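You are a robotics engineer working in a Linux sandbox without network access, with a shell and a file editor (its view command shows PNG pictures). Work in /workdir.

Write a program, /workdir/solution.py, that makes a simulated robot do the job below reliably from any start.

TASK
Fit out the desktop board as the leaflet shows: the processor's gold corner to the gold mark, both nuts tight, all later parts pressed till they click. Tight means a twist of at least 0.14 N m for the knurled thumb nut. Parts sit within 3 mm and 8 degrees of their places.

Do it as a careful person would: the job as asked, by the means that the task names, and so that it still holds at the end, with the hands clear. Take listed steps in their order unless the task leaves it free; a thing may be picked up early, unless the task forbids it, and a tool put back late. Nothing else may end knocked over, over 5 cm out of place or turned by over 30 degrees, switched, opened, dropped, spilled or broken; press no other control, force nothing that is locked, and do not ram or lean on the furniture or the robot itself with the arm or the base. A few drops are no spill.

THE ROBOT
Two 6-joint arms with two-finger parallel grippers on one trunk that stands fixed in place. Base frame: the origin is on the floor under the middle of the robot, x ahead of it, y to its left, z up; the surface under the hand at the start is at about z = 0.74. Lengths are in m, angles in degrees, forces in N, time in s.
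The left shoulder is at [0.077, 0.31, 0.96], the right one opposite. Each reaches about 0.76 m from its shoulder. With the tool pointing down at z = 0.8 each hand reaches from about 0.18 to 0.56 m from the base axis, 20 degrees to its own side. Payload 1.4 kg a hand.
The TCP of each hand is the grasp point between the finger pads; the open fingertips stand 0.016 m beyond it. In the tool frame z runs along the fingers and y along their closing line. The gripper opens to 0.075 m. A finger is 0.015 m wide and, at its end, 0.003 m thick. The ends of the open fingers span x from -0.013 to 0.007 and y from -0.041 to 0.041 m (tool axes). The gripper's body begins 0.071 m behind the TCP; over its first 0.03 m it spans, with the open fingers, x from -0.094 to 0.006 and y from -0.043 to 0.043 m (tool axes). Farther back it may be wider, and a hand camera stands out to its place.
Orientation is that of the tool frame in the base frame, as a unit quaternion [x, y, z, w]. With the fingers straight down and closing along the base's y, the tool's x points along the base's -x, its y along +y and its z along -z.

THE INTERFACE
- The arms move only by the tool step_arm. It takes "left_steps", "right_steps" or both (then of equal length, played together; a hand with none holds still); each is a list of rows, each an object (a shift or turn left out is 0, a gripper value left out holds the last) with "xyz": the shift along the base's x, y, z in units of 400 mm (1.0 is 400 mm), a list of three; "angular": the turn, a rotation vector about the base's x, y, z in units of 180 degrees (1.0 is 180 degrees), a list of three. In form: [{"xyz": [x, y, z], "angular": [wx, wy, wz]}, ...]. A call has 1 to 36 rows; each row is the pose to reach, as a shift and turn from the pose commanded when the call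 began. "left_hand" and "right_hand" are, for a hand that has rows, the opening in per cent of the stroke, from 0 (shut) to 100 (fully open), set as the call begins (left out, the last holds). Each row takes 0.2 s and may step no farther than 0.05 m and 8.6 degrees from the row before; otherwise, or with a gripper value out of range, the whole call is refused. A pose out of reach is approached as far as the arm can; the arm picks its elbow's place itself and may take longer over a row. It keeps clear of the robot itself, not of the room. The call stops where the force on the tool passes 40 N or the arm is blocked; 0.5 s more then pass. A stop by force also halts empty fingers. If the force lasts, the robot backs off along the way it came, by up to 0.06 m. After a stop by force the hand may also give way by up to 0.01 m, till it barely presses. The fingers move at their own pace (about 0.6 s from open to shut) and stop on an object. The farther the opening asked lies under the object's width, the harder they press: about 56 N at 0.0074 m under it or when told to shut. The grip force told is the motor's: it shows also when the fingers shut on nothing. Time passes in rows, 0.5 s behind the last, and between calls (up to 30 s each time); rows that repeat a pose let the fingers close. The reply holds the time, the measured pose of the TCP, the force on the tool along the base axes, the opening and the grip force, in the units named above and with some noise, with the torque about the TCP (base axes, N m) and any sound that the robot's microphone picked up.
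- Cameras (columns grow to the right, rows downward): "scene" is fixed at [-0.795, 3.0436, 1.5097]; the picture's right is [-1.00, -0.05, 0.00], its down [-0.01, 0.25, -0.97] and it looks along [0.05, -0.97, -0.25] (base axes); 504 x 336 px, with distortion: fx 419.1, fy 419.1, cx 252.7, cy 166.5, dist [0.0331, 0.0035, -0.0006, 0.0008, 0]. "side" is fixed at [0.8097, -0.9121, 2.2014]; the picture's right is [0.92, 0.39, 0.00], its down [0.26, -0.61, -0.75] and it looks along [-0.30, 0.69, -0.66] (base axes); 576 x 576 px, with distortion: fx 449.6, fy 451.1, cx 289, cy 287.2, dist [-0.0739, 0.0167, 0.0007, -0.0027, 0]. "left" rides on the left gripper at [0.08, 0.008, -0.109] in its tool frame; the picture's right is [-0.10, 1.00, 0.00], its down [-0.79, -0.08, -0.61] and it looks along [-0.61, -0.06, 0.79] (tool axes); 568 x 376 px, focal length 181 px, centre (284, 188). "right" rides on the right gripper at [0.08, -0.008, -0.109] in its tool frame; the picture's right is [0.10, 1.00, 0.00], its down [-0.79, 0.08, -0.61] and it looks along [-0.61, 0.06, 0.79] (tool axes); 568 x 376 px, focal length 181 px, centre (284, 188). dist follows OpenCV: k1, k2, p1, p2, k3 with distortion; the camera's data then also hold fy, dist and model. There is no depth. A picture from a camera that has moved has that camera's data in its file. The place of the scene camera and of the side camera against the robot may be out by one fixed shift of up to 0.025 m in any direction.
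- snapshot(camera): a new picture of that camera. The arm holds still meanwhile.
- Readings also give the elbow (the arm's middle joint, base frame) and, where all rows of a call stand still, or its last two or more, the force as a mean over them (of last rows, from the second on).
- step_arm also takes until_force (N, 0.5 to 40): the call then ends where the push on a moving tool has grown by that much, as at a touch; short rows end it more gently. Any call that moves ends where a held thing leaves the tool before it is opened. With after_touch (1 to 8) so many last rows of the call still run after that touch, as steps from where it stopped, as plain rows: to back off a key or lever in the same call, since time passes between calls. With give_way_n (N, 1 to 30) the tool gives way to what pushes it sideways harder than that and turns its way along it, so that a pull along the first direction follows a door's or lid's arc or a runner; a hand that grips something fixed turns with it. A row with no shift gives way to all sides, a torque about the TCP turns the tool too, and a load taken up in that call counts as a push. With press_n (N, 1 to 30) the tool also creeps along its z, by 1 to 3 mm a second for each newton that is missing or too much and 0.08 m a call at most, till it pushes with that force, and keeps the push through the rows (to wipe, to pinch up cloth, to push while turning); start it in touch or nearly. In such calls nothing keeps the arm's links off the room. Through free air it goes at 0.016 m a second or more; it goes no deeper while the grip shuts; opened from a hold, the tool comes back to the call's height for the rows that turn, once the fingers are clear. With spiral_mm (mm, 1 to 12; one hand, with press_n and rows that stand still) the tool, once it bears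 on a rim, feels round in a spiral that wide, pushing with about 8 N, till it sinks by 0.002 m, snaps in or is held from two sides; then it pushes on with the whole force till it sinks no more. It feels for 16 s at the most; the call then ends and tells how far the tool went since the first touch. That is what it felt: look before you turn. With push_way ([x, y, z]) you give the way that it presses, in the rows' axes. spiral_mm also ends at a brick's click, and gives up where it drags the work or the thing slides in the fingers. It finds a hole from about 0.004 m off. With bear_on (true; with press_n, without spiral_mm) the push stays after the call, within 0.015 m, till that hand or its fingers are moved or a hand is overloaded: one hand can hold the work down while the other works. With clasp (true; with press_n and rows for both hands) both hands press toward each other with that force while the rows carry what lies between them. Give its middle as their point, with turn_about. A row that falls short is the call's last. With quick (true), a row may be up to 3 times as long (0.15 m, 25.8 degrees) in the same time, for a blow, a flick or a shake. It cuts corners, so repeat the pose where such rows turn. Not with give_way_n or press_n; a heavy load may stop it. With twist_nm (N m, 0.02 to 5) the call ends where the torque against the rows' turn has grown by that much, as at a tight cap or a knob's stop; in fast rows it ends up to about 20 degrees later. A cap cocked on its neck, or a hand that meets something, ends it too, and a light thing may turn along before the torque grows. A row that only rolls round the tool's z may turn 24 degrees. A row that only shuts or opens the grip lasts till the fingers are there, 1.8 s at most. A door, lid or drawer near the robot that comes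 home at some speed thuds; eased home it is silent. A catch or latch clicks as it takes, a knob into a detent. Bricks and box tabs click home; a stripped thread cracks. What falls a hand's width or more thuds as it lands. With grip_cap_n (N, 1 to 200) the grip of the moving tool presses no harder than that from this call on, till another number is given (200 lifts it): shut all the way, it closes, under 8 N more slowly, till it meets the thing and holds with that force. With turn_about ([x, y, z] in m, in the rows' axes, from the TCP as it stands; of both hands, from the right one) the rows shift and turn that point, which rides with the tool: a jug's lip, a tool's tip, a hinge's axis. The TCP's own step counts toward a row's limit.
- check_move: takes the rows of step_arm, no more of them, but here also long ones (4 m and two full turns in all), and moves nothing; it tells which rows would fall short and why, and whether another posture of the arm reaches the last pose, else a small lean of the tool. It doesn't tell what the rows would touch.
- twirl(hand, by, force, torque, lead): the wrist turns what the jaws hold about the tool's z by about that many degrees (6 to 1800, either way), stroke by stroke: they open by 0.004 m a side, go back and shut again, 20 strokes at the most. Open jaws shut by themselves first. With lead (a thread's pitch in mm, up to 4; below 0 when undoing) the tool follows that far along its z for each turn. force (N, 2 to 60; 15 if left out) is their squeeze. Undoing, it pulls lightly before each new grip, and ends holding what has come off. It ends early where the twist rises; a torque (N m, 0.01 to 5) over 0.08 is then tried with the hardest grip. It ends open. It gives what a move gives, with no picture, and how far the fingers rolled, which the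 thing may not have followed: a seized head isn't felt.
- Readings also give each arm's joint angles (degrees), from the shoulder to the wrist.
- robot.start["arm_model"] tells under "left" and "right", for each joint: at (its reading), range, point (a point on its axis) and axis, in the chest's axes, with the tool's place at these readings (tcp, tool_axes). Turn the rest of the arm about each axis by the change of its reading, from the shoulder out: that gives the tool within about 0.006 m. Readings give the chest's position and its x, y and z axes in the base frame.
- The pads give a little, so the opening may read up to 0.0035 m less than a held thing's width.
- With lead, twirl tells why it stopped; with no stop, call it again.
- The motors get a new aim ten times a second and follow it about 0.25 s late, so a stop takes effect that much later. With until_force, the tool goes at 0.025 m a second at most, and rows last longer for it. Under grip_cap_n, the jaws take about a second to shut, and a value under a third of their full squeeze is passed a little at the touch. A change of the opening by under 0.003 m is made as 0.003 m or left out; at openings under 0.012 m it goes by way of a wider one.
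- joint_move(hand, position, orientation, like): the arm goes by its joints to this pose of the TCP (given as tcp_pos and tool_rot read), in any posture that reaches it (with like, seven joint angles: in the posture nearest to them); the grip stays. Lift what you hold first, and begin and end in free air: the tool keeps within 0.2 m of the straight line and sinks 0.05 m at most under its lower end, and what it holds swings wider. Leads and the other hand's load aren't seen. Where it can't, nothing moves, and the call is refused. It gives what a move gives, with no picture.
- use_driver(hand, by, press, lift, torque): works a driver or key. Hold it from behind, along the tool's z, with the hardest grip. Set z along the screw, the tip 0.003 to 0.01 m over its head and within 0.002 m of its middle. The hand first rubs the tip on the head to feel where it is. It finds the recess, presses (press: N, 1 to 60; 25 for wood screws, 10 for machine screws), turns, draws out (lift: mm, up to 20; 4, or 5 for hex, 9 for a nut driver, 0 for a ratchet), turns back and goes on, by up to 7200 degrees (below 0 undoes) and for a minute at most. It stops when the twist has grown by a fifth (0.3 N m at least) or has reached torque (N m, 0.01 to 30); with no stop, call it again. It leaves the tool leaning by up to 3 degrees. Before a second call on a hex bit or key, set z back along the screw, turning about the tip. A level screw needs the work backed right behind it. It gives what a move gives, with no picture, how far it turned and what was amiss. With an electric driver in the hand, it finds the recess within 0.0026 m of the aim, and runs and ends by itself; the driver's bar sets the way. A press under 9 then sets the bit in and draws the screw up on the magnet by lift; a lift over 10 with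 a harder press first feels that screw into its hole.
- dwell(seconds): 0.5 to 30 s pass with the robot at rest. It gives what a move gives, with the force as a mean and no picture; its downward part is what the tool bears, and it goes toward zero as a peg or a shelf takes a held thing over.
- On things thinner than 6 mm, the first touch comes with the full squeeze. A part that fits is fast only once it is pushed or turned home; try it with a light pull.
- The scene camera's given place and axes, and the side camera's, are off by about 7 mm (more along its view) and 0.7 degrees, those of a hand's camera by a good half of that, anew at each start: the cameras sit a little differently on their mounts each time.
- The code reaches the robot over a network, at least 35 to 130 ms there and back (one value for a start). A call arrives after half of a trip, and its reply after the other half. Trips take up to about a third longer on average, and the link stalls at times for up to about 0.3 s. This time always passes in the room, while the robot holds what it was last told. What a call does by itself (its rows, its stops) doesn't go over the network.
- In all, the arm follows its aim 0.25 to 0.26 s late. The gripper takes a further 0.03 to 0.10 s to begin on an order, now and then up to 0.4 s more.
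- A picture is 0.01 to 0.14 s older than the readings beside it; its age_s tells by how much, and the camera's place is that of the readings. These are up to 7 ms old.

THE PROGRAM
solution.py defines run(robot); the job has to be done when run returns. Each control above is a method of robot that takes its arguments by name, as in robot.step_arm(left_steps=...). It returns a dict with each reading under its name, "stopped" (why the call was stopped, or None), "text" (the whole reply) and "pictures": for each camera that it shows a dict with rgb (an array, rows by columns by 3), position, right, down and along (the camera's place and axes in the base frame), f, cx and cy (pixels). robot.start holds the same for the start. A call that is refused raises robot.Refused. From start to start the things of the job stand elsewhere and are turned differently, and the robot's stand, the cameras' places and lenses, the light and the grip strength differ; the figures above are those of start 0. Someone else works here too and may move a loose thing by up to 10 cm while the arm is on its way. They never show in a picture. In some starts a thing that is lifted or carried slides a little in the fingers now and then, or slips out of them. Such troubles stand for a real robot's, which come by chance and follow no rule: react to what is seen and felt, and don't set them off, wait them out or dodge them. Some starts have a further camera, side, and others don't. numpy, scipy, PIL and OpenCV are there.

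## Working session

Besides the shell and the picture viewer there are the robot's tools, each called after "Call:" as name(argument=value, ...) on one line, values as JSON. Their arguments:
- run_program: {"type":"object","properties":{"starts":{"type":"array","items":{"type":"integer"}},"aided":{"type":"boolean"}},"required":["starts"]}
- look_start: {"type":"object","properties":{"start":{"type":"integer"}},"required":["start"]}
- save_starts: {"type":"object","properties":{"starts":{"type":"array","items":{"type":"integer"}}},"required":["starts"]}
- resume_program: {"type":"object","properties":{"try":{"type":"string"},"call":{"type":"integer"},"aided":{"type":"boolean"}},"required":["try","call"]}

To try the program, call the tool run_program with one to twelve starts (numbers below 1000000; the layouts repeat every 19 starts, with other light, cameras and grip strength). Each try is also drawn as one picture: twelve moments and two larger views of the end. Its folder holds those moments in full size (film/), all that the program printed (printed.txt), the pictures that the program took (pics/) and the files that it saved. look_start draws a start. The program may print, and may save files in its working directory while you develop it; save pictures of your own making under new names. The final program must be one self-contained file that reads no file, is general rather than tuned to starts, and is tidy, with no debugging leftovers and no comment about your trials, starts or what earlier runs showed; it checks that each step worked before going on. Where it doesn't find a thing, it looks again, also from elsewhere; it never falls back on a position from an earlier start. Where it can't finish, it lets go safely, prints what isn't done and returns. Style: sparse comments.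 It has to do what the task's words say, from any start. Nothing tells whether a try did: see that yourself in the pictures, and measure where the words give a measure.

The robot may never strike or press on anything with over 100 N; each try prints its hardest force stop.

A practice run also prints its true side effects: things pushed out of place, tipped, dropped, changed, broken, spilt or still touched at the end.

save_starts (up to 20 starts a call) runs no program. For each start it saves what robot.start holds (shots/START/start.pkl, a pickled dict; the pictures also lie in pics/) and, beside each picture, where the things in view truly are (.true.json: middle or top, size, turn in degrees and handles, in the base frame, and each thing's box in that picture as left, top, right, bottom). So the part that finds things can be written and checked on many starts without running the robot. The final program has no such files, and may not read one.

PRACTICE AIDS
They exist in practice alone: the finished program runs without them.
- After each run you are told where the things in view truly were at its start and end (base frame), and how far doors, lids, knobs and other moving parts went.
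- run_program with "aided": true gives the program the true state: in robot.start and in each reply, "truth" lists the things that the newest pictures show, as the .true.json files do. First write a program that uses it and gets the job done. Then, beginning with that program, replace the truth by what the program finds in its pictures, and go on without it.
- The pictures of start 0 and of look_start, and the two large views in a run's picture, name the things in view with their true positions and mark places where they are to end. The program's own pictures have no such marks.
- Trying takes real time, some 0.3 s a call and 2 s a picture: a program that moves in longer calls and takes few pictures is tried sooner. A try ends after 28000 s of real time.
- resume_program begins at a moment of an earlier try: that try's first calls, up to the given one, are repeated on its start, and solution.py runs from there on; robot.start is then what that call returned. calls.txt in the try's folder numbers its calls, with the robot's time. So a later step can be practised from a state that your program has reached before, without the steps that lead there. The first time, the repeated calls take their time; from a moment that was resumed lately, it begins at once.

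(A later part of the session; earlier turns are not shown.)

```bash
cd /workdir; cat src/i_kinds.py src/k_grasp.py src/l_plan.py
```

```text
# ---------------------------------------------------------------- the leaflet

RESTS = {'up': np.eye(3), 'front': ry(-np.pi / 2), 'back': ry(np.pi / 2), 'left': rx(-np.pi / 2), 'right': rx(np.pi / 2),
         'down': rx(np.pi)}


HOMES = {'memory stick': (0, (-75.5, 33.8, 6), (-75.5, 80.3, 6)), 'video card': (0, (144.5, 0, 6)), 'clock cell': (0, (76, -79, 5)),
         'processor': (1, (-36, 67, 13)), 'socket frame': (1, (-29, -60, 13)), 'stick drive': (1, (43, 51.5, 13)),
         'drive heat sink': (1, (47, -59, 13))}


DIAGONALS = [(1, 2, angle) for angle in (-35, -25, 25, 35)]


class Kind:
    """A kind of part. turns: how often it fits in a full turn. entry: its height over the seat at the first touch.

    Its rests are named after the side that lies below, the usual ones before the bar."""

    def __init__(self, name, solids, seats, turns, entry, rests, body=None, skews=()):
        self.name, self.model, self.turns, self.entry = name, Model(solids), turns, entry * MM
        self.seats = [pose(p=np.array(seat) * MM) for seat in seats]
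        self.skin, self.radius = Skin(self.model), norm(self.model.high - self.model.middle)
        self.rests = {name: RESTS[name] for name in rests.replace('|', '').split()}
        self.clicks = name not in ('processor', 'socket frame', 'cooler', 'thumb nut')
        self.stop = 0.005 if name == 'thumb nut' else 0
        self.usual = rests.split('|')[0].split()
        self.body, self.skews = body or [solid for solid in solids if solid.hard], skews
        self.twins = pose(rz(np.arange(turns or 24) * 2 * np.pi / (turns or 24)))
        self.hull = np.vstack([solid.corners for solid in self.body] + [self.skin.points[::4]])

    def apart(self, A, B):
        """The distance and the angle between two poses, as far as they can be told apart."""
        turned = A[:3, :3].T @ B[:3, :3]
        cosine = (np.einsum('nij,ij->n', self.twins[:, :3, :3], turned).max() - 1) / 2 if self.turns else turned[2, 2]
        return norm(apply(A, self.model.middle) - apply(B, self.model.middle)), np.arccos(np.clip(cosine, -1, 1))

    def lying(self, rest, yaw, at):
        """Poses on a rest, with the part's middle over the given points and its lowest corner on their level."""
        R = self.rests[rest]
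        drop = ((self.model.corners - self.model.middle) @ R[2]).min()
        R = rz(yaw) @ R
        return pose(R, at - drop * Z - R @ self.model.middle)


def leaflet():
    return [
        [Kind('processor', processor(), [(*SOCKET, 3)], 1, 2.7, 'up |', [box(40, 40, (0, 7), SILVER)])],
        [Kind('socket frame', socket_frame(), [(*SOCKET, 0)], 2, 5.7, 'up |', [box(74, 58, (0, 8), RED)])],
        [Kind('cooler', cooler(), [(*SOCKET, 10)], 2, 17.5, 'up | front')],
        [Kind('thumb nut', nut(), [(*at, 17) for at in STUDS], 0, 14.5, 'up | front down')],
        [Kind('fan', fan(), [(*SOCKET, 40)], 4, 3.5, 'up | down')],
        [Kind('square heat sink', square_sink(), [(62, 38, 1.5)], 4, 2.5, 'up | front down', [box(36, 36, (0, 15), GOLD)]),
         Kind('long heat sink', long_sink(), [(-109, 18, 1), (-109, -48, 1)], 2, 2.5, 'front | up down', [box(14, 56, (0, 24), GREY)])],
        [Kind('clock cell', cell(), [(18, 50, 1)], 2, 7.5, 'up | front'),
         Kind('stick drive', drive(), [(14, -20, 2)], 1, 7, 'up |')],
        [Kind('drive heat sink', drive_sink(), [(14, -20, 5.5)], 2, 3.5, 'up | front')],
        [Kind('memory stick', memory(), [(-42, 86, 1.5), (-42, 106, 1.5)], 1, 4.5, 'up | left right')],
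        [Kind('security module', security(), [(104, 66, 1.2)], 2, 5, 'front | up left down', None, DIAGONALS),
         Kind('buzzer', buzzer(), [(104, 102, 1)], 0, 3.3, 'front | up down'),
         Kind('start button', start_button(), [(62, 98, 1.2)], 2, 5, 'front | up left down', None, DIAGONALS),
         Kind('wireless module', wireless(), [(58, -14, 1.2)], 2, 5, 'front | up left')],
        [Kind('network card', network_card(), [(54, -70, 1.2)], 1, 5, 'front | back up')],
        [Kind('video card', video_card(), [(108, -50, 1.2)], 1, 5, 'up | front back')]]


class Part:
    """One part: its pose, if known. Its state is home, loose, held, astray on the board, or seated."""

    def __init__(self, kind, number):
        self.kind, self.model, homes = kind, kind.model, HOMES.get(kind.name)
        self.home, self.state = homes and (homes[0], homes[1 + number]), 'home' if homes else 'loose'
        self.T, self.last, self.trust, self.fast = None, None, 0, False

    def lose(self, place):
        self.T, self.last, self.state, self.trust = None, place, 'loose', 0

    @property
    def middle(self):
        return apply(self.T, self.model.middle)


# ---------------------------------------------------------------- ways to hold a part

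ANCHOR = np.array([-1, 0, 12]) * MM
WIDEST = 0.0695


def finger_face():
    """Points of a finger's inner face as x, setback and z. The pad's come first, then a guard around it."""
    pad = [(x, 0, z) for z in np.arange(13.6, -9, -2) for x in np.arange(4.5, -8, -2.4)]
    guard = [(x, 1.3, z) for z in np.arange(17, -13, -5) for x in (8, 0.88 * z - 23)] + [(x, 1.3, 17) for x in (-4, 0, 4)]
    guard += [(x, 1.3 - 0.05 * (z + 12), z) for z in np.arange(-12, -60, -9) for x in np.linspace(7, 0.88 * z - 22, 5)]
    return np.array(pad + guard) * MM, len(pad)


def anchors(low, high, narrow):
    """Places for the fingertip on a face: along its middle lines, at its corners and along its long edges."""
    insets = np.array([-1, 1.5, 4, 7, 12]) * MM
    middle, half = (low + high) / 2, (high - low) / 2
    steps = [[s * (h - inset) for inset in insets if inset < h - MM for s in (1, -1)] * (not thin)
             for h, thin in zip(half, narrow)]
    places = [(0, 0)] + [(u, 0) for u in steps[0]] + [(0, v) for v in steps[1]]
    places += [(u, v) for u in steps[0][2:8] for v in steps[1][2:8] if abs(half[0] - abs(u) - half[1] + abs(v)) < MM]
    for k in (0, 1):
        if half[k] > 0.025:
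            places += [(along, across)[::1 - 2 * k] for along in half[k] * np.array([-0.6, 0.6]) for across in steps[1 - k][2::]]
    return middle + np.array(places)


class Grasps:
    """Poses of a part in the tool frame, each with the fingers' distance and a cost."""

    def __init__(self, G, width, cost):
        self.G, self.width, self.cost = G, width, cost

    def __getitem__(self, index):
        return Grasps(self.G[index], self.width[index], self.cost[index])

    def __len__(self):
        return len(self.cost)


def grasps_of(kind):
    corners = kind.body[0].corners
    low, high = corners.min(0), corners.max(0)
    round_about = np.argmax(abs(kind.body[0].normals[-1])) if len(corners) > 16 else None
    found = []
    for axis in np.flatnonzero(high - low < WIDEST):
        across = [(axis + 1) % 3, (axis + 2) % 3]
        narrow = [round_about not in (None, axis, k) for k in across]
        places = np.tile((low + high) / 2, (len(anchors(low[across], high[across], narrow)), 1))
        places[:, across] = anchors(low[across], high[across], narrow)
        square = np.roll(np.eye(3), axis - 1, 0) @ ry(np.arange(0, 360, 5) * DEG)
        square = np.vstack([square, square @ rz(np.pi)])
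        for about, skew in [(0, 0)] + [s[1:] for s in kind.skews if s[0] == axis]:
            R = turn(about, skew * DEG) @ (square[square[:, 2, 2] < -0.2] if skew else square)
            tools = pose(R[:, None], places - (R @ ANCHOR)[:, None]).reshape(-1, 4, 4)
            found.append(close_on(kind, tools, 1.2 * bool(skew)))
    return Grasps(*[np.concatenate(a) for a in zip(*found)])


def close_on(kind, tools, extra):
    """Shuts the fingers from poses in the part's frame, and keeps the grasps that hold."""
    face, pads = finger_face()
    origins, way = np.float32(apply(tools, face * (1, 0, 1))), np.float32(tools[:, :3, 1])
    sides = np.full((2,) + origins.shape[:2], -1, np.float32)
    for solid in kind.body:
        slope = (way @ np.float32(solid.normals.T) + np.float32(1e-7)).T[..., None]
        crossings = np.moveaxis(np.float32(solid.offsets) - origins @ np.float32(solid.normals.T), -1, 0) / slope
        ends = np.where(slope > 0, crossings, 1).min(0), np.where(slope < 0, -crossings, 1).min(0)
        np.maximum(sides, np.array(ends) - np.float32(face[:, 1]), out=sides, where=ends[0] + ends[1] > 0)
    stops = sides.max(2)
    touch = (sides[..., :pads] > stops[..., None] - 0.001) & (stops[..., None] > -1)
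    count, width = touch.sum(2), stops.sum(0)
    spots = touch @ face[:pads] / np.maximum(count, 1)[..., None]
    slant = (norm(spots[0] - spots[1]) - 0.002) / np.maximum(width, MM)
    G = inv(shifted(tools, way * (stops[0] - stops[1])[:, None] / 2))
    depth = np.minimum(0.0146 - face[:pads, 2], np.minimum(0.009 - face[:pads, 0], face[:pads, 0] + 0.012))
    hold = np.minimum((touch * depth).max(2).min(0), 0.007)
    keep = (count.min(0) >= 4) & (hold > 0.0025) & (slant < 0.5) & (width < WIDEST)
    G, width, spots = G[keep], width[keep], spots.mean(0)[keep]
    lever = norm((apply(G, kind.model.middle) - spots) * (1, 0, 1))
    cost = extra + 10 / count.min(0)[keep] + ((0.007 - hold[keep]) / 0.003) ** 2 + lever / 0.04 + 2 * np.maximum(slant[keep], 0)
    outline = np.vstack([kind.model.corners[::1 + len(kind.model.corners) // 60], kind.skin.points[::12]])
    keep = hand_distance(apply(G, outline), width[:, None])[1].min(1) > 0.004
    return G[keep], width[keep], cost[keep]


# ---------------------------------------------------------------- planning

PICKING, HANDING, LETTING_GO = 0.008, 0.012, 0.005
STAND_OFF, HAND_OVER = 0.05, 2.5


def meeting_poses(side):
    """Poses of the giving hand in the air between the two arms."""
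    draw = np.random.default_rng(0).uniform
    q = draw((-65, 0, -45, -70, -70, -110), (-20, 60, 50, 75, 70, 110), (120000, 6)) * DEG * (SIDE[side], 1, 1, 1, 1, 1)
    T = fk(side, q)
    return T[(abs(T[:, :3, 3] - (0.38, 0, 0.95)) < (0.09, 0.09, 0.08)).all(1) & (T[:, 2, 2] < 0.35)][:5000]


MEETINGS = {side: meeting_poses(side) for side in SIDE}


def lack(value, enough):
    return np.maximum(1 - value / enough, 0) ** 2


def rate_stations(cal, side, grasps, poses, terrain, slack, loose=None):
    """For each grasp the cost of holding the part at the best of some poses, and which pose that is."""
    cost = np.full((len(poses), len(grasps)), np.inf)
    upward = poses[:, 2, :3] @ grasps.G[:, 1:3, :3].transpose(1, 2, 0)
    at, held = np.nonzero((upward[1] < 0.05) & (abs(upward[0]) < 0.55))
    tools = poses[at] @ inv(grasps.G[held])
    room = cal.reach(side, tools)[1]
    ok = np.flatnonzero(room > 0.5 * DEG)
    fingers = opened(FINGER_BALLS, grasps.width[held[ok]] + slack)
    free = terrain.clearance(shifted(tools[ok], 0.0007 * Z), fingers[:, :40]) >= 0
    ok, fingers = ok[free], fingers[free]
    near = terrain.clearance(shifted(tools[ok], 0.003 * Z), fingers)
    far = np.minimum(terrain.clearance(tools[ok], BODY_BALLS),
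                     terrain.clearance(tools[ok], opened(SLIDER_BALLS, grasps.width[held[ok]] + slack)))
    total = 2 * lack(room[ok], 9 * DEG) + 1.5 * lack(near, 0.005) + 2 * lack(far, 0.016) + 0.6 * (1 + tools[ok, 2, 2])
    if loose is not None:
        total += 8 * lack(np.minimum(loose.clearance(tools[ok], fingers), loose.clearance(tools[ok], BODY_BALLS) - 0.006), 0.013)
    cost[at[ok], held[ok]] = np.where((near > 0) & (far > 0.003), total, np.inf)
    return cost.min(0), cost.argmin(0)


def hands_apart(first, second):
    """The least distance between two hands that hold one part, with a discount on that of their bodies."""
    gaps = []
    for one, other in ((first, second), (second, first)):
        M = np.float32(one.G @ inv(other.G))
        balls = [opened(FINGER_BALLS[:12], other.width), opened(FINGER_BALLS[::3], other.width + HANDING),
                 opened(FINGER_BALLS[1::3], other.width + HANDING), opened(SLIDER_BALLS[::3], other.width + HANDING)]
        width = np.float32(one.width)[:, None]
        fingers, body = hand_distance(apply(M, np.float32(np.concatenate(balls, 1)[..., :3])), width, HANDING)
        bodies = np.minimum(*hand_distance(apply(M, np.float32(BODY_BALLS[::2, :3])), width, HANDING)) - BODY_BALLS[::2, 3]
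        gaps += [fingers.min(1), body.min(1) / 2.5, bodies.min(1) / 2.5]
    return np.min(gaps, 0)


def rate_pairs(first, second):
    facing = (first.G[:, 2, :3] * second.G[:, 2, :3]).sum(1)
    cost, ok = np.full(len(facing), np.inf), np.flatnonzero(facing < 0.55)
    if len(ok):
        gap = hands_apart(first[ok], second[ok])
        cost[ok] = np.where(gap > 0.0022, HAND_OVER + 6 * lack(gap, 0.007) + 2 * np.maximum(facing[ok], 0), np.inf)
    return cost


def varied(cost, most):
    """Some of the cheaper choices, not all alike."""
    noisy = cost - 0.7 * np.random.default_rng(0).gumbel(size=len(cost))
    chosen = np.union1d(np.argsort(noisy)[:most], np.argsort(cost)[:most // 10])
    return chosen[np.isfinite(cost[chosen])]


class Step:
    """A grasp of one arm and what comes next: the seat, or the meeting at which the other arm takes over."""

    def __init__(self, side, grasp, cost, meeting=None, taker=None):
        self.side, self.grasp, self.cost, self.meeting, self.taker = side, grasp, cost, meeting, taker


class Planner:
    """Finds the grasps by which a part gets to its seat: one, or two or three with hand-overs in the air."""

    def __init__(self, cal, grasps, seats, terrain):
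        self.cal, self.grasps, self.seats, self.terrain = cal, grasps, seats, terrain
        self.ends = {side: self.rate_seating(side, grasps)[0] + grasps.cost for side in SIDE}
        self.relays = {}

    def rate_seating(self, side, grasps):
        return rate_stations(self.cal, side, grasps, self.seats, self.terrain, LETTING_GO)

    def takers(self, side, relayed):
        """Grasps with the cost of all that follows them: the seating, or else one more hand-over."""
        if not relayed:
            chosen = varied(self.ends[side], 250)
            return self.grasps[chosen], self.ends[side][chosen]
        if side not in self.relays:
            middle, last = varied(self.grasps.cost, 300), varied(self.ends[OTHER[side]], 70)
            i, j = np.indices((len(middle), len(last))).reshape(2, -1)
            cost = rate_pairs(self.grasps[middle[i]], self.grasps[last[j]]) + self.ends[OTHER[side]][last[j]]
            cost = cost.reshape(len(middle), -1).min(1, initial=np.inf) + self.grasps.cost[middle] + 1
            self.relays[side] = self.grasps[middle], cost
        return self.relays[side]

    def meeting(self, side, given, taken):
        """The cost of the best pose in the air for a hand-over, and the giver's pose there."""
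        givers = MEETINGS[side]
        takers = givers @ (given.G[0] @ inv(taken.G[0]))
        qa, qb = self.cal.reach(side, givers), self.cal.reach(OTHER[side], takers)
        backed = self.cal.reach(OTHER[side], takers @ pose(p=-STAND_OFF * Z))[1]
        room = np.min([qa[1], qb[1], backed], 0)
        cost = 2 * lack(room, 35 * DEG) + 0.3 * (2 + givers[:, 2, 2] + takers[:, 2, 2]) + abs(givers[:, 2, 3] - 0.9) * 3
        ok = np.argsort(np.where(room > 7 * DEG, cost, np.inf))[:min(120, (room > 7 * DEG).sum())]
        links = link_balls(side, qa[0][ok]), link_balls(OTHER[side], qb[0][ok])
        gaps = [norm(links[0][:, :, None] - links[1][:, None]).min((1, 2)) - 2 * LINK_RADIUS]
        for tools, balls in ((givers[ok], links[1]), (takers[ok], links[0])):
            gaps += [np.minimum(*hand_distance(apply(inv(tools), balls), 0.075)).min(1) - LINK_RADIUS,
                     self.terrain.clearance(shifted(tools, -0.01 * Z), hand_balls(0.075))]
        ok = ok[np.min(gaps, 0) > 0.02]
        return (cost[ok[0]], givers[ok[0]]) if len(ok) else (np.inf, None)

    def best(self, starts):
        """The best first step. starts: for each arm the grasps it can begin with, their costs, and those of seating."""
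        best = Step(None, None, np.inf)
        for side, (grasps, cost, seating) in starts.items():
            k = np.argmin(cost + seating)
            if cost[k] + seating[k] < best.cost:
                best = Step(side, grasps[[k]], cost[k] + seating[k])
        for relayed in (False, True):
            for side, (grasps, cost, _) in starts.items():
                if cost.min() + (HAND_OVER + 1.5) * (1 + relayed) < best.cost:
                    chosen = varied(cost, 250)
                    best = self.handing(side, grasps[chosen], cost[chosen], *self.takers(OTHER[side], relayed), best)
        return best

    def handing(self, side, givers, before, takers, after, best):
        total = (before[:, None] + after).ravel()
        order = np.argsort(total)[:np.isfinite(total).sum()]
        for first in range(0, len(order), 2500):
            batch = order[first:first + 2500]
            if total[batch[0]] + HAND_OVER + 1 > best.cost:
                break
            i, j = np.divmod(batch, len(after))
            cost = total[batch] + rate_pairs(givers[i], takers[j])
            for k in np.argsort(cost)[:6]:
                if cost[k] + 0.6 < best.cost:
                    extra, meeting = self.meeting(side, givers[i[[k]]], takers[j[[k]]])
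                    if cost[k] + extra < best.cost:
                        best = Step(side, givers[i[[k]]], cost[k] + extra, meeting, takers[j[[k]]])
        return best
```

```bash
cd /workdir; cat src/m_hand.py src/f_arm.py
```

```text
# ---------------------------------------------------------------- moving a hand

class Stuck(Exception):
    """A step can't be finished."""


class Slipped(Exception):
    """A part has left the fingers."""

    def __init__(self, hand):
        super().__init__()
        self.hand = hand


class Hand(Arm):
    """An arm with its gripper, camera and load, in true terms."""

    RUN = DEG * np.array([1.2, 2.5, 2.2, 2.2, 2, 2])
    SIGNS = np.array(list(itertools.product((1, -1), repeat=6)))
    ROOM = 0.018

    def __init__(self, robot, side, cal):
        super().__init__(robot, side)
        self.cal, self.part, self.grasp = cal, None, None
        self.droop, self.runs, self.cast = np.zeros(6), 0, np.ones(3)
        self.parking = ik(side, pose(pointing(35 * SIDE[side] * DEG), (0.27, 0.45 * SIDE[side], 0.98)))[0]

    @property
    def tool(self):
        return self.cal.tool(self.side, self.q, self.lag)

    def tools(self, path):
        """Roughly the tool's poses along a path of readings."""
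        error = self.cal.error(self.side, path[len(path) // 2])
        return shifted(fk(self.side, path + error), self.cal.base(self.side))

    @property
    def load(self):
        """The pose of the held part."""
        return self.tool @ self.grasp.G[0]

    def balls(self, opening=None):
        balls = hand_balls(self.opening if opening is None else opening)
        if self.part is None:
            return balls
        return np.vstack([balls, np.pad(apply(self.grasp.G[0], self.part.kind.hull), ((0, 0), (0, 1)))])

    def room(self, path, terrain, opening=None, berth=0):
        """The distance from things and, less a berth, from the other arm, along a path of readings."""
        tools, balls, other = self.tools(path), self.balls(opening), self.other
        links = np.pad(link_balls(self.side, path), ((0, 0), (0, 0), (0, 1)), constant_values=LINK_RADIUS)
        own = np.concatenate([np.dstack([apply(tools, balls[::3, :3]), np.tile(balls[::3, 3], (len(path), 1))]), links], 1)
        gaps = np.minimum(np.minimum(*hand_distance(apply(inv(other.tool), own[..., :3]), other.opening)),
                          norm(own[..., None, :3] - link_balls(other.side, other.q)).min(-1) - LINK_RADIUS)
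        if other.part is not None:
            gaps = np.minimum(gaps, norm(own[..., None, :3] - apply(other.tool, other.balls()[-60::3, :3])).min(-1))
        mast = norm(own[..., :2]) - own[..., 3] - 0.09
        return np.min([terrain.headroom(tools, balls), (gaps - own[..., 3]).min(1) - berth, mast.min(1)], 0)

    def play(self, path, opening=None, **options):
        reply = super().play(path, opening, **options)
        if self.part is not None and opening is None and (self.opening < 0.0004 or 'left the' in (reply['stopped'] or '')):
            raise Slipped(self)
        return reply

    def drive(self, aims, **options):
        path = [self.aim]
        for aim in np.clip(aims, LOW - 1.5 * DEG, HIGH + 1.5 * DEG):
            path += self.ramp(path[-1], aim)
        return self.play(path[1:], **options)

    def ahead(self, path):
        """The aims that lead the joints along a path against their friction."""
        sag, band = friction(self.side, path[0])
        pull, aims = np.clip((self.aim - self.q - self.droop - sag) / band, -1, 1), []
        for before, q in zip(path, path[1:]):
            pull = np.where(abs(q - before) < 0.02 * DEG, pull, np.sign(q - before))
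            aims.append(self.aim_for(q, pull))
        return aims

    def aim_for(self, q, pull=0):
        sag, band = friction(self.side, q)
        return q + self.droop + sag + pull * band

    def line(self, start, end, step):
        """Readings along the straight way between two poses."""
        change = difference(end, start)
        shares = np.linspace(0, 1, 2 + int(max(norm(change[:3]) / step, norm(change[3:]) / (5 * DEG))))
        poses = np.array([moved(start, change * share) for share in shares])
        path = self.cal.reach(self.side, poses)[0]
        fixes = [self.cal.readings(self.side, poses[k]) - path[k] for k in (0, -1)]
        return path + fixes[0] + np.outer(shares, fixes[1] - fixes[0])

    def glide(self, T, step=0.008, **options):
        path = self.line(self.tool, T, step)
        path[0] = self.q
        return self.drive(self.ahead(path), **options)

    def way_up(self, q, terrain, opening):
        """Readings from q upward to where the hand is well clear of everything."""
        start = self.tools(q[None])[0]
        for lean in (0, 0.5, 1.5):
            inward = (shoulder(self.side) - start[:3, 3]) * (1, 1, 0)
            path, reach = self.cal.reach(self.side, shifted(start, np.outer(np.arange(12) * 0.015, Z + lean * inward)))
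            path += q - path[0]
            clear = terrain.headroom(self.tools(path), self.balls(opening)) > self.ROOM + 0.002
            if clear.any() and (reach[1:clear.argmax() + 1] > 0).all():
                return path[:clear.argmax() + 1]
        return path[:3]

    def route(self, start, goal, terrain, opening):
        """Readings from start to goal that keep clear, by way of others if need be."""
        def free(a, b):
            path = np.linspace(a, b, 3 + int(abs(b - a) @ (0.55, 0.55, 0.4, 0.25, 0.25, 0.15) / 0.02))
            return self.room(path, terrain, opening).min() > needed

        needed = min(self.ROOM, self.room(np.array([start, goal]), terrain, opening).min() - 0.002)
        if free(start, goal):
            return [start, goal]
        chance = np.random.default_rng(0)
        rise = DEG * np.array([0, -22, 8, 0, 0, 0])
        for size in np.linspace(0.2, 3, 70):
            shake = chance.normal(size=(2, 6)) * DEG * (8, 5, 8, 10, 10, 15) * size
            ends = [start + (goal - start) * share for share in np.sort(chance.uniform(-0.1, 1.1, 2))]
            vias = np.clip(ends + rise * min(size, 1.3) + shake, np.maximum(LOW, -115 * DEG) + 8 * DEG, HIGH - 8 * DEG)
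            if self.room(vias, terrain, opening).min() > needed and free(start, vias[0]) and free(vias[1], goal) and free(*vias):
                return [start, *vias, goal]
        raise Stuck('the %s arm finds no free way' % self.side)

    def travel(self, goal, terrain, opening=None):
        """Goes to a pose, or to joint readings, over everything on the way."""
        goal = goal if goal.ndim == 1 else self.cal.readings(self.side, goal)
        widest, self.droop, self.runs = max(self.opening, opening or 0), np.zeros(6), 0
        up, down = self.way_up(self.q, terrain, self.opening), self.way_up(goal, terrain, widest)[::-1]
        across = self.route(up[-1], down[0], terrain, widest)
        aims = self.ahead([*up, *across[1:], *down[1:]])
        if opening is not None and len(up) > 1:
            self.drive(aims[:len(up) - 1], rest=0)
            aims = aims[len(up) - 1:]
        if self.drive(aims, opening=opening, rest=5)['stopped']:
            raise Stuck('the %s arm met something on its way' % self.side)

    def park(self, terrain):
        if abs(self.q - self.parking).max() > 8 * DEG:
            self.travel(self.parking, terrain)

    def run_in(self, T, terrain, way=-Z, length=0.0):
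        """Comes to a pose along a way. Each joint takes a run at it, since short moves stick. Tells the readings aimed at."""
        path = self.line(shifted(T, -way * length), T, 0.004)
        moving = abs(path[-1] - path[0]) > 1 * DEG
        path[:, ~moving] = path[-1, ~moving]
        trend = self.cal.readings(self.side, T) - self.cal.readings(self.side, shifted(T, -way * max(length, 0.01)))
        signs = self.SIGNS[((self.SIGNS * trend > 0) | ~(moving | (np.arange(6) == 1) & (way[2] < -0.9))).all(1)]
        runs = signs * np.maximum(self.RUN - abs(path[-1] - path[0]), 0.3 * self.RUN)
        tools = self.tools((path[0] - runs[:, None] * np.array([0.3, 0.6, 1])[:, None]).reshape(-1, 6))
        room = terrain.clearance(tools, self.balls()).reshape(len(runs), 3)
        back = tools[2::3, :3, 3] - T[:3, 3]
        cost = norm(np.cross(back, way)) + 0.5 * back @ way - 4 * np.minimum(room - (0.002, 0.004, 0.006), 0).sum(1)
        best = np.argmin(cost + (path[0, 2] - runs[:, 2] < LOW[2]))
        path += self.cal.readings(self.side, T, signs[best]) - path[-1]
        start = path[0] - runs[best]
        path = [*np.linspace(start, path[0], 5)[1:], *path[1:][:100 * bool(length)]]
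        self.drive(self.ahead([self.q, start - runs[best] * 0.2]) * 2 + [self.aim_for(q, signs[best]) for q in path], rest=3)
        note('run', self.side, path[-1], self.q, signs[best], self.aim, self.part and self.part.kind.name)
        self.runs += 1
        self.droop = self.droop + np.clip(path[-1] - self.q, -1.5 * DEG, 1.5 * DEG) / min(self.runs + 1, 4)

    def bearing(self, force, point, q):
        """The aim with which the arm, at the readings q, bears on a point with a force."""
        return self.aim_for(q) + jacobian(self.side, q, point)[:3].T @ force / STIFFNESS

    def push(self, force, point, q):
        """Presses down. What goes beyond the joints' lawful lag is left to the robot's own pressing."""
        lag = abs(self.bearing(-Z, point, q) - self.aim_for(q)).max()
        own = min(force, 10 * DEG / lag)
        self.drive(np.linspace(self.aim, self.bearing(-own * Z, point, q), 4)[1:])
        if own < force:
            self.play([self.aim] * 6, press_n=min(force + 3, 30), push_way=[0, 0, -1])

    def press(self, point, q, clicks):
        """Presses harder and harder till there has been a click."""
        for force in (16, 22, 28):
            if self.clicks == clicks:
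                self.push(force, point, q)
                note('push', force, self.peak, self.clicks - clicks)

    def shove(self, force, point, q):
        """A short push, for a force that the joints aren't allowed to keep up."""
        self.push(20, point, q)
        self.drive([self.bearing(-force * Z, point, q)], rest=0)
        note('shove', force, self.peak)

    def relax(self, point):
        """Takes the force off but for a light touch."""
        self.drive(np.linspace(self.aim, self.bearing(-3 * Z, point, self.q), 4)[1:])

    def sink(self, height, point):
        """Lowers a point with the shoulder alone, which leaves the other joints as they are."""
        shoulder_only = np.eye(6)[1]
        goal = self.q - shoulder_only * height / jacobian(self.side, self.q, point)[2, 1]
        self.drive([self.aim_for(q, shoulder_only) for q in np.linspace(self.q, goal, 4)[1:]])
        return goal

    def grip(self, opening, **options):
        self.play([self.aim], opening=opening, **options)

    def look(self):
        view, other = self.picture(), self.other
        view.other = other.tool, other.opening, link_balls(other.side, other.q)
        self.frame(view)
        return view

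    def frame(self, view):
        """Places a picture's camera by the present calibration, and masks what it shows of the arms."""
        view.doubt = self.cal.predict(view)
        if view.board is not None:
            view.camera = self.cal.board @ inv(view.board)
            view.tool = view.camera @ inv(self.cal.mount(self.side))
        tool, opening, links = view.other
        view.hand = [(fingers(view.opening), view.tool), (fingers(opening), tool)]
        corners = 0.04 * np.array(list(itertools.product((-1, 1), repeat=3)))
        bodies = bodies_of([(palm(opening), tool), (CAMERA_CASE, tool)]) + [centre + corners for centre in links]
        bodies = [body for body in bodies if apply(inv(view.camera), body)[:, 2].min() > 0]
        view.blocked = outline_mask(view.camera, bodies + bodies_of([(palm(view.opening), view.tool)]), 3)
        balance(view, self.cast, self.cal.board)
        self.cast = view.gain

# ---------------------------------------------------------------- driving the arms

FRICTION = DEG * np.array([[0.38, 0.485, 0.28, 0.75, 0.64, 0.66], [0, 0.091, 0.131, 0.29, 0, 0]])
SAG = -DEG * np.array([0, 0.016, 0.041, 0.15, 1, 0])
STIFFNESS = np.array([66, 66, 66, 30, 9, 9.])


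def friction(side, q):
    """The middle and the half width of the band of aims that leave the joints at rest."""
    load = weight_torque(side, q)
    return SAG * load, FRICTION[0] + FRICTION[1] * abs(load)


def read_pose(reply, side):
    return pose(Rotation.from_quat(reply[side + '_tool_rot']).as_matrix(), reply[side + '_tcp_pos'])


def nominal_mount(side):
    s = SIDE[side]
    axes = [[-0.0976 * s, -0.78687, -0.60936], [0.99523, -0.0769 * s, -0.0601 * s], [0.00043 * s, -0.61231, 0.79062]]
    return pose(Rotation.from_matrix(axes).as_matrix(), (0.08, 0.008 * s, -0.109))


def read_angles(reply, side):
    """The joint readings, sharpened by the finer reading of the tool's position."""
    a, s = np.array(reply[side + '_joint angles']) * DEG, SIDE[side]
    q = np.array([-s * a[0], a[1], a[3] - np.pi / 2, a[4], s * (a[5] - np.pi / 2), -s * a[6]])
    J = jacobian(side, q)[:3]
    return q + J.T @ np.linalg.solve(J @ J.T + 0.01 * np.eye(3), reply[side + '_tcp_pos'] - told_pose(side, q)[:3, 3])


class Arm:
    """One arm in the terms of its own readings: what it was told, and where it has got to."""

    BACKLASH = 0.15 * DEG

    def __init__(self, robot, side):
        self.robot, self.side = robot, side
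        self.q = self.aim = read_angles(robot.start, side)
        self.lag, self.clicks, self.other = np.zeros(6), 0, None
        self.read(robot.start)

    def take(self, reply, path=()):
        """Takes a reply. A click counts one up, and a pop, with which a part comes out again, one down."""
        for sounds in re.findall('heard:(.*)', reply['text']):
            self.clicks += len(re.findall('click|snap', sounds)) - sounds.count('pop')
        self.read(reply, path)
        self.other.read(reply)

    def read(self, reply, path=()):
        """Takes the readings. Which way each gear last turned is reckoned from the aims on the way."""
        q, last = read_angles(reply, self.side), self.q
        sag, band = friction(self.side, q)
        for aim in list(path) + [None]:
            now = q if aim is None else np.clip(last, aim - sag - band, aim - sag + band)
            if aim is None and len(path):
                now = np.where(abs(now - last) < 0.7 * DEG, np.where((now - last) * self.lag < 0, last, now), now)
            self.lag, last = np.clip(self.lag + (now - last) / self.BACKLASH, -1, 1), now
        self.q, self.reply = q, reply
        self.opening, self.force = reply[self.side + '_grip_width'], np.array(reply[self.side + '_ft_force'])

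    def ramp(self, start, goal, pace=1.0):
        """Joint angles from start to goal in steps that one row allows."""
        ends = fk(self.side, np.linspace(start, goal, 9))
        length = norm(np.diff(ends[:, :3, 3], axis=0)).max() / 0.042
        angle = norm(rotvec(ends[1:, :3, :3] @ ends[:-1, :3, :3].transpose(0, 2, 1))).max() / (7.5 * DEG)
        rows = max(1, int(np.ceil(8 * max(length, angle, abs(goal - start).max() / (8 * 9 * DEG)) / pace)))
        return list(np.linspace(start, goal, rows + 1)[1:])

    def play(self, path, opening=None, rest=2, **options):
        """Follows aims, and rests at the last so that the slow wrist arrives."""
        path = list(path) + [path[-1]] * rest
        for first in range(0, len(path), 36):
            part = np.array(path[first:first + 36])
            base = told_pose(self.side, self.aim)
            steps = [difference(T, base) for T in told_pose(self.side, part)]
            call = {self.side + '_steps': [{'xyz': list(s[:3] / 0.4), 'angular': list(s[3:] / np.pi)} for s in steps]}
            if opening is not None:
                call[self.side + '_hand'] = float(np.clip(opening / 0.075 * 100, 0, 100))
            reply = self.robot.step_arm(**call, **options)
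            self.take(reply, part)
            self.aim, self.peak = part[-1], self.force
            if 'out of reach' in reply['text']:
                reply['stopped'] = reply['stopped'] or 'out of reach'
            if reply['stopped'] or 'press_n' in options:
                self.stay()
                break
        return reply

    def stay(self):
        """Makes the present pose the commanded one, which is unknown after a stop or a press."""
        position, orientation, like = [self.reply[self.side + key] for key in ('_tcp_pos', '_tool_rot', '_joint angles')]
        self.aim = self.q
        try:
            self.take(self.robot.joint_move(hand=self.side, position=position, orientation=orientation, like=like))
        except self.robot.Refused:
            pass

    def picture(self):
        shot = self.robot.snapshot(camera=self.side)['pictures'][self.side]
        return View(self.side, shot['rgb'], self.q, self.lag, self.opening)
```

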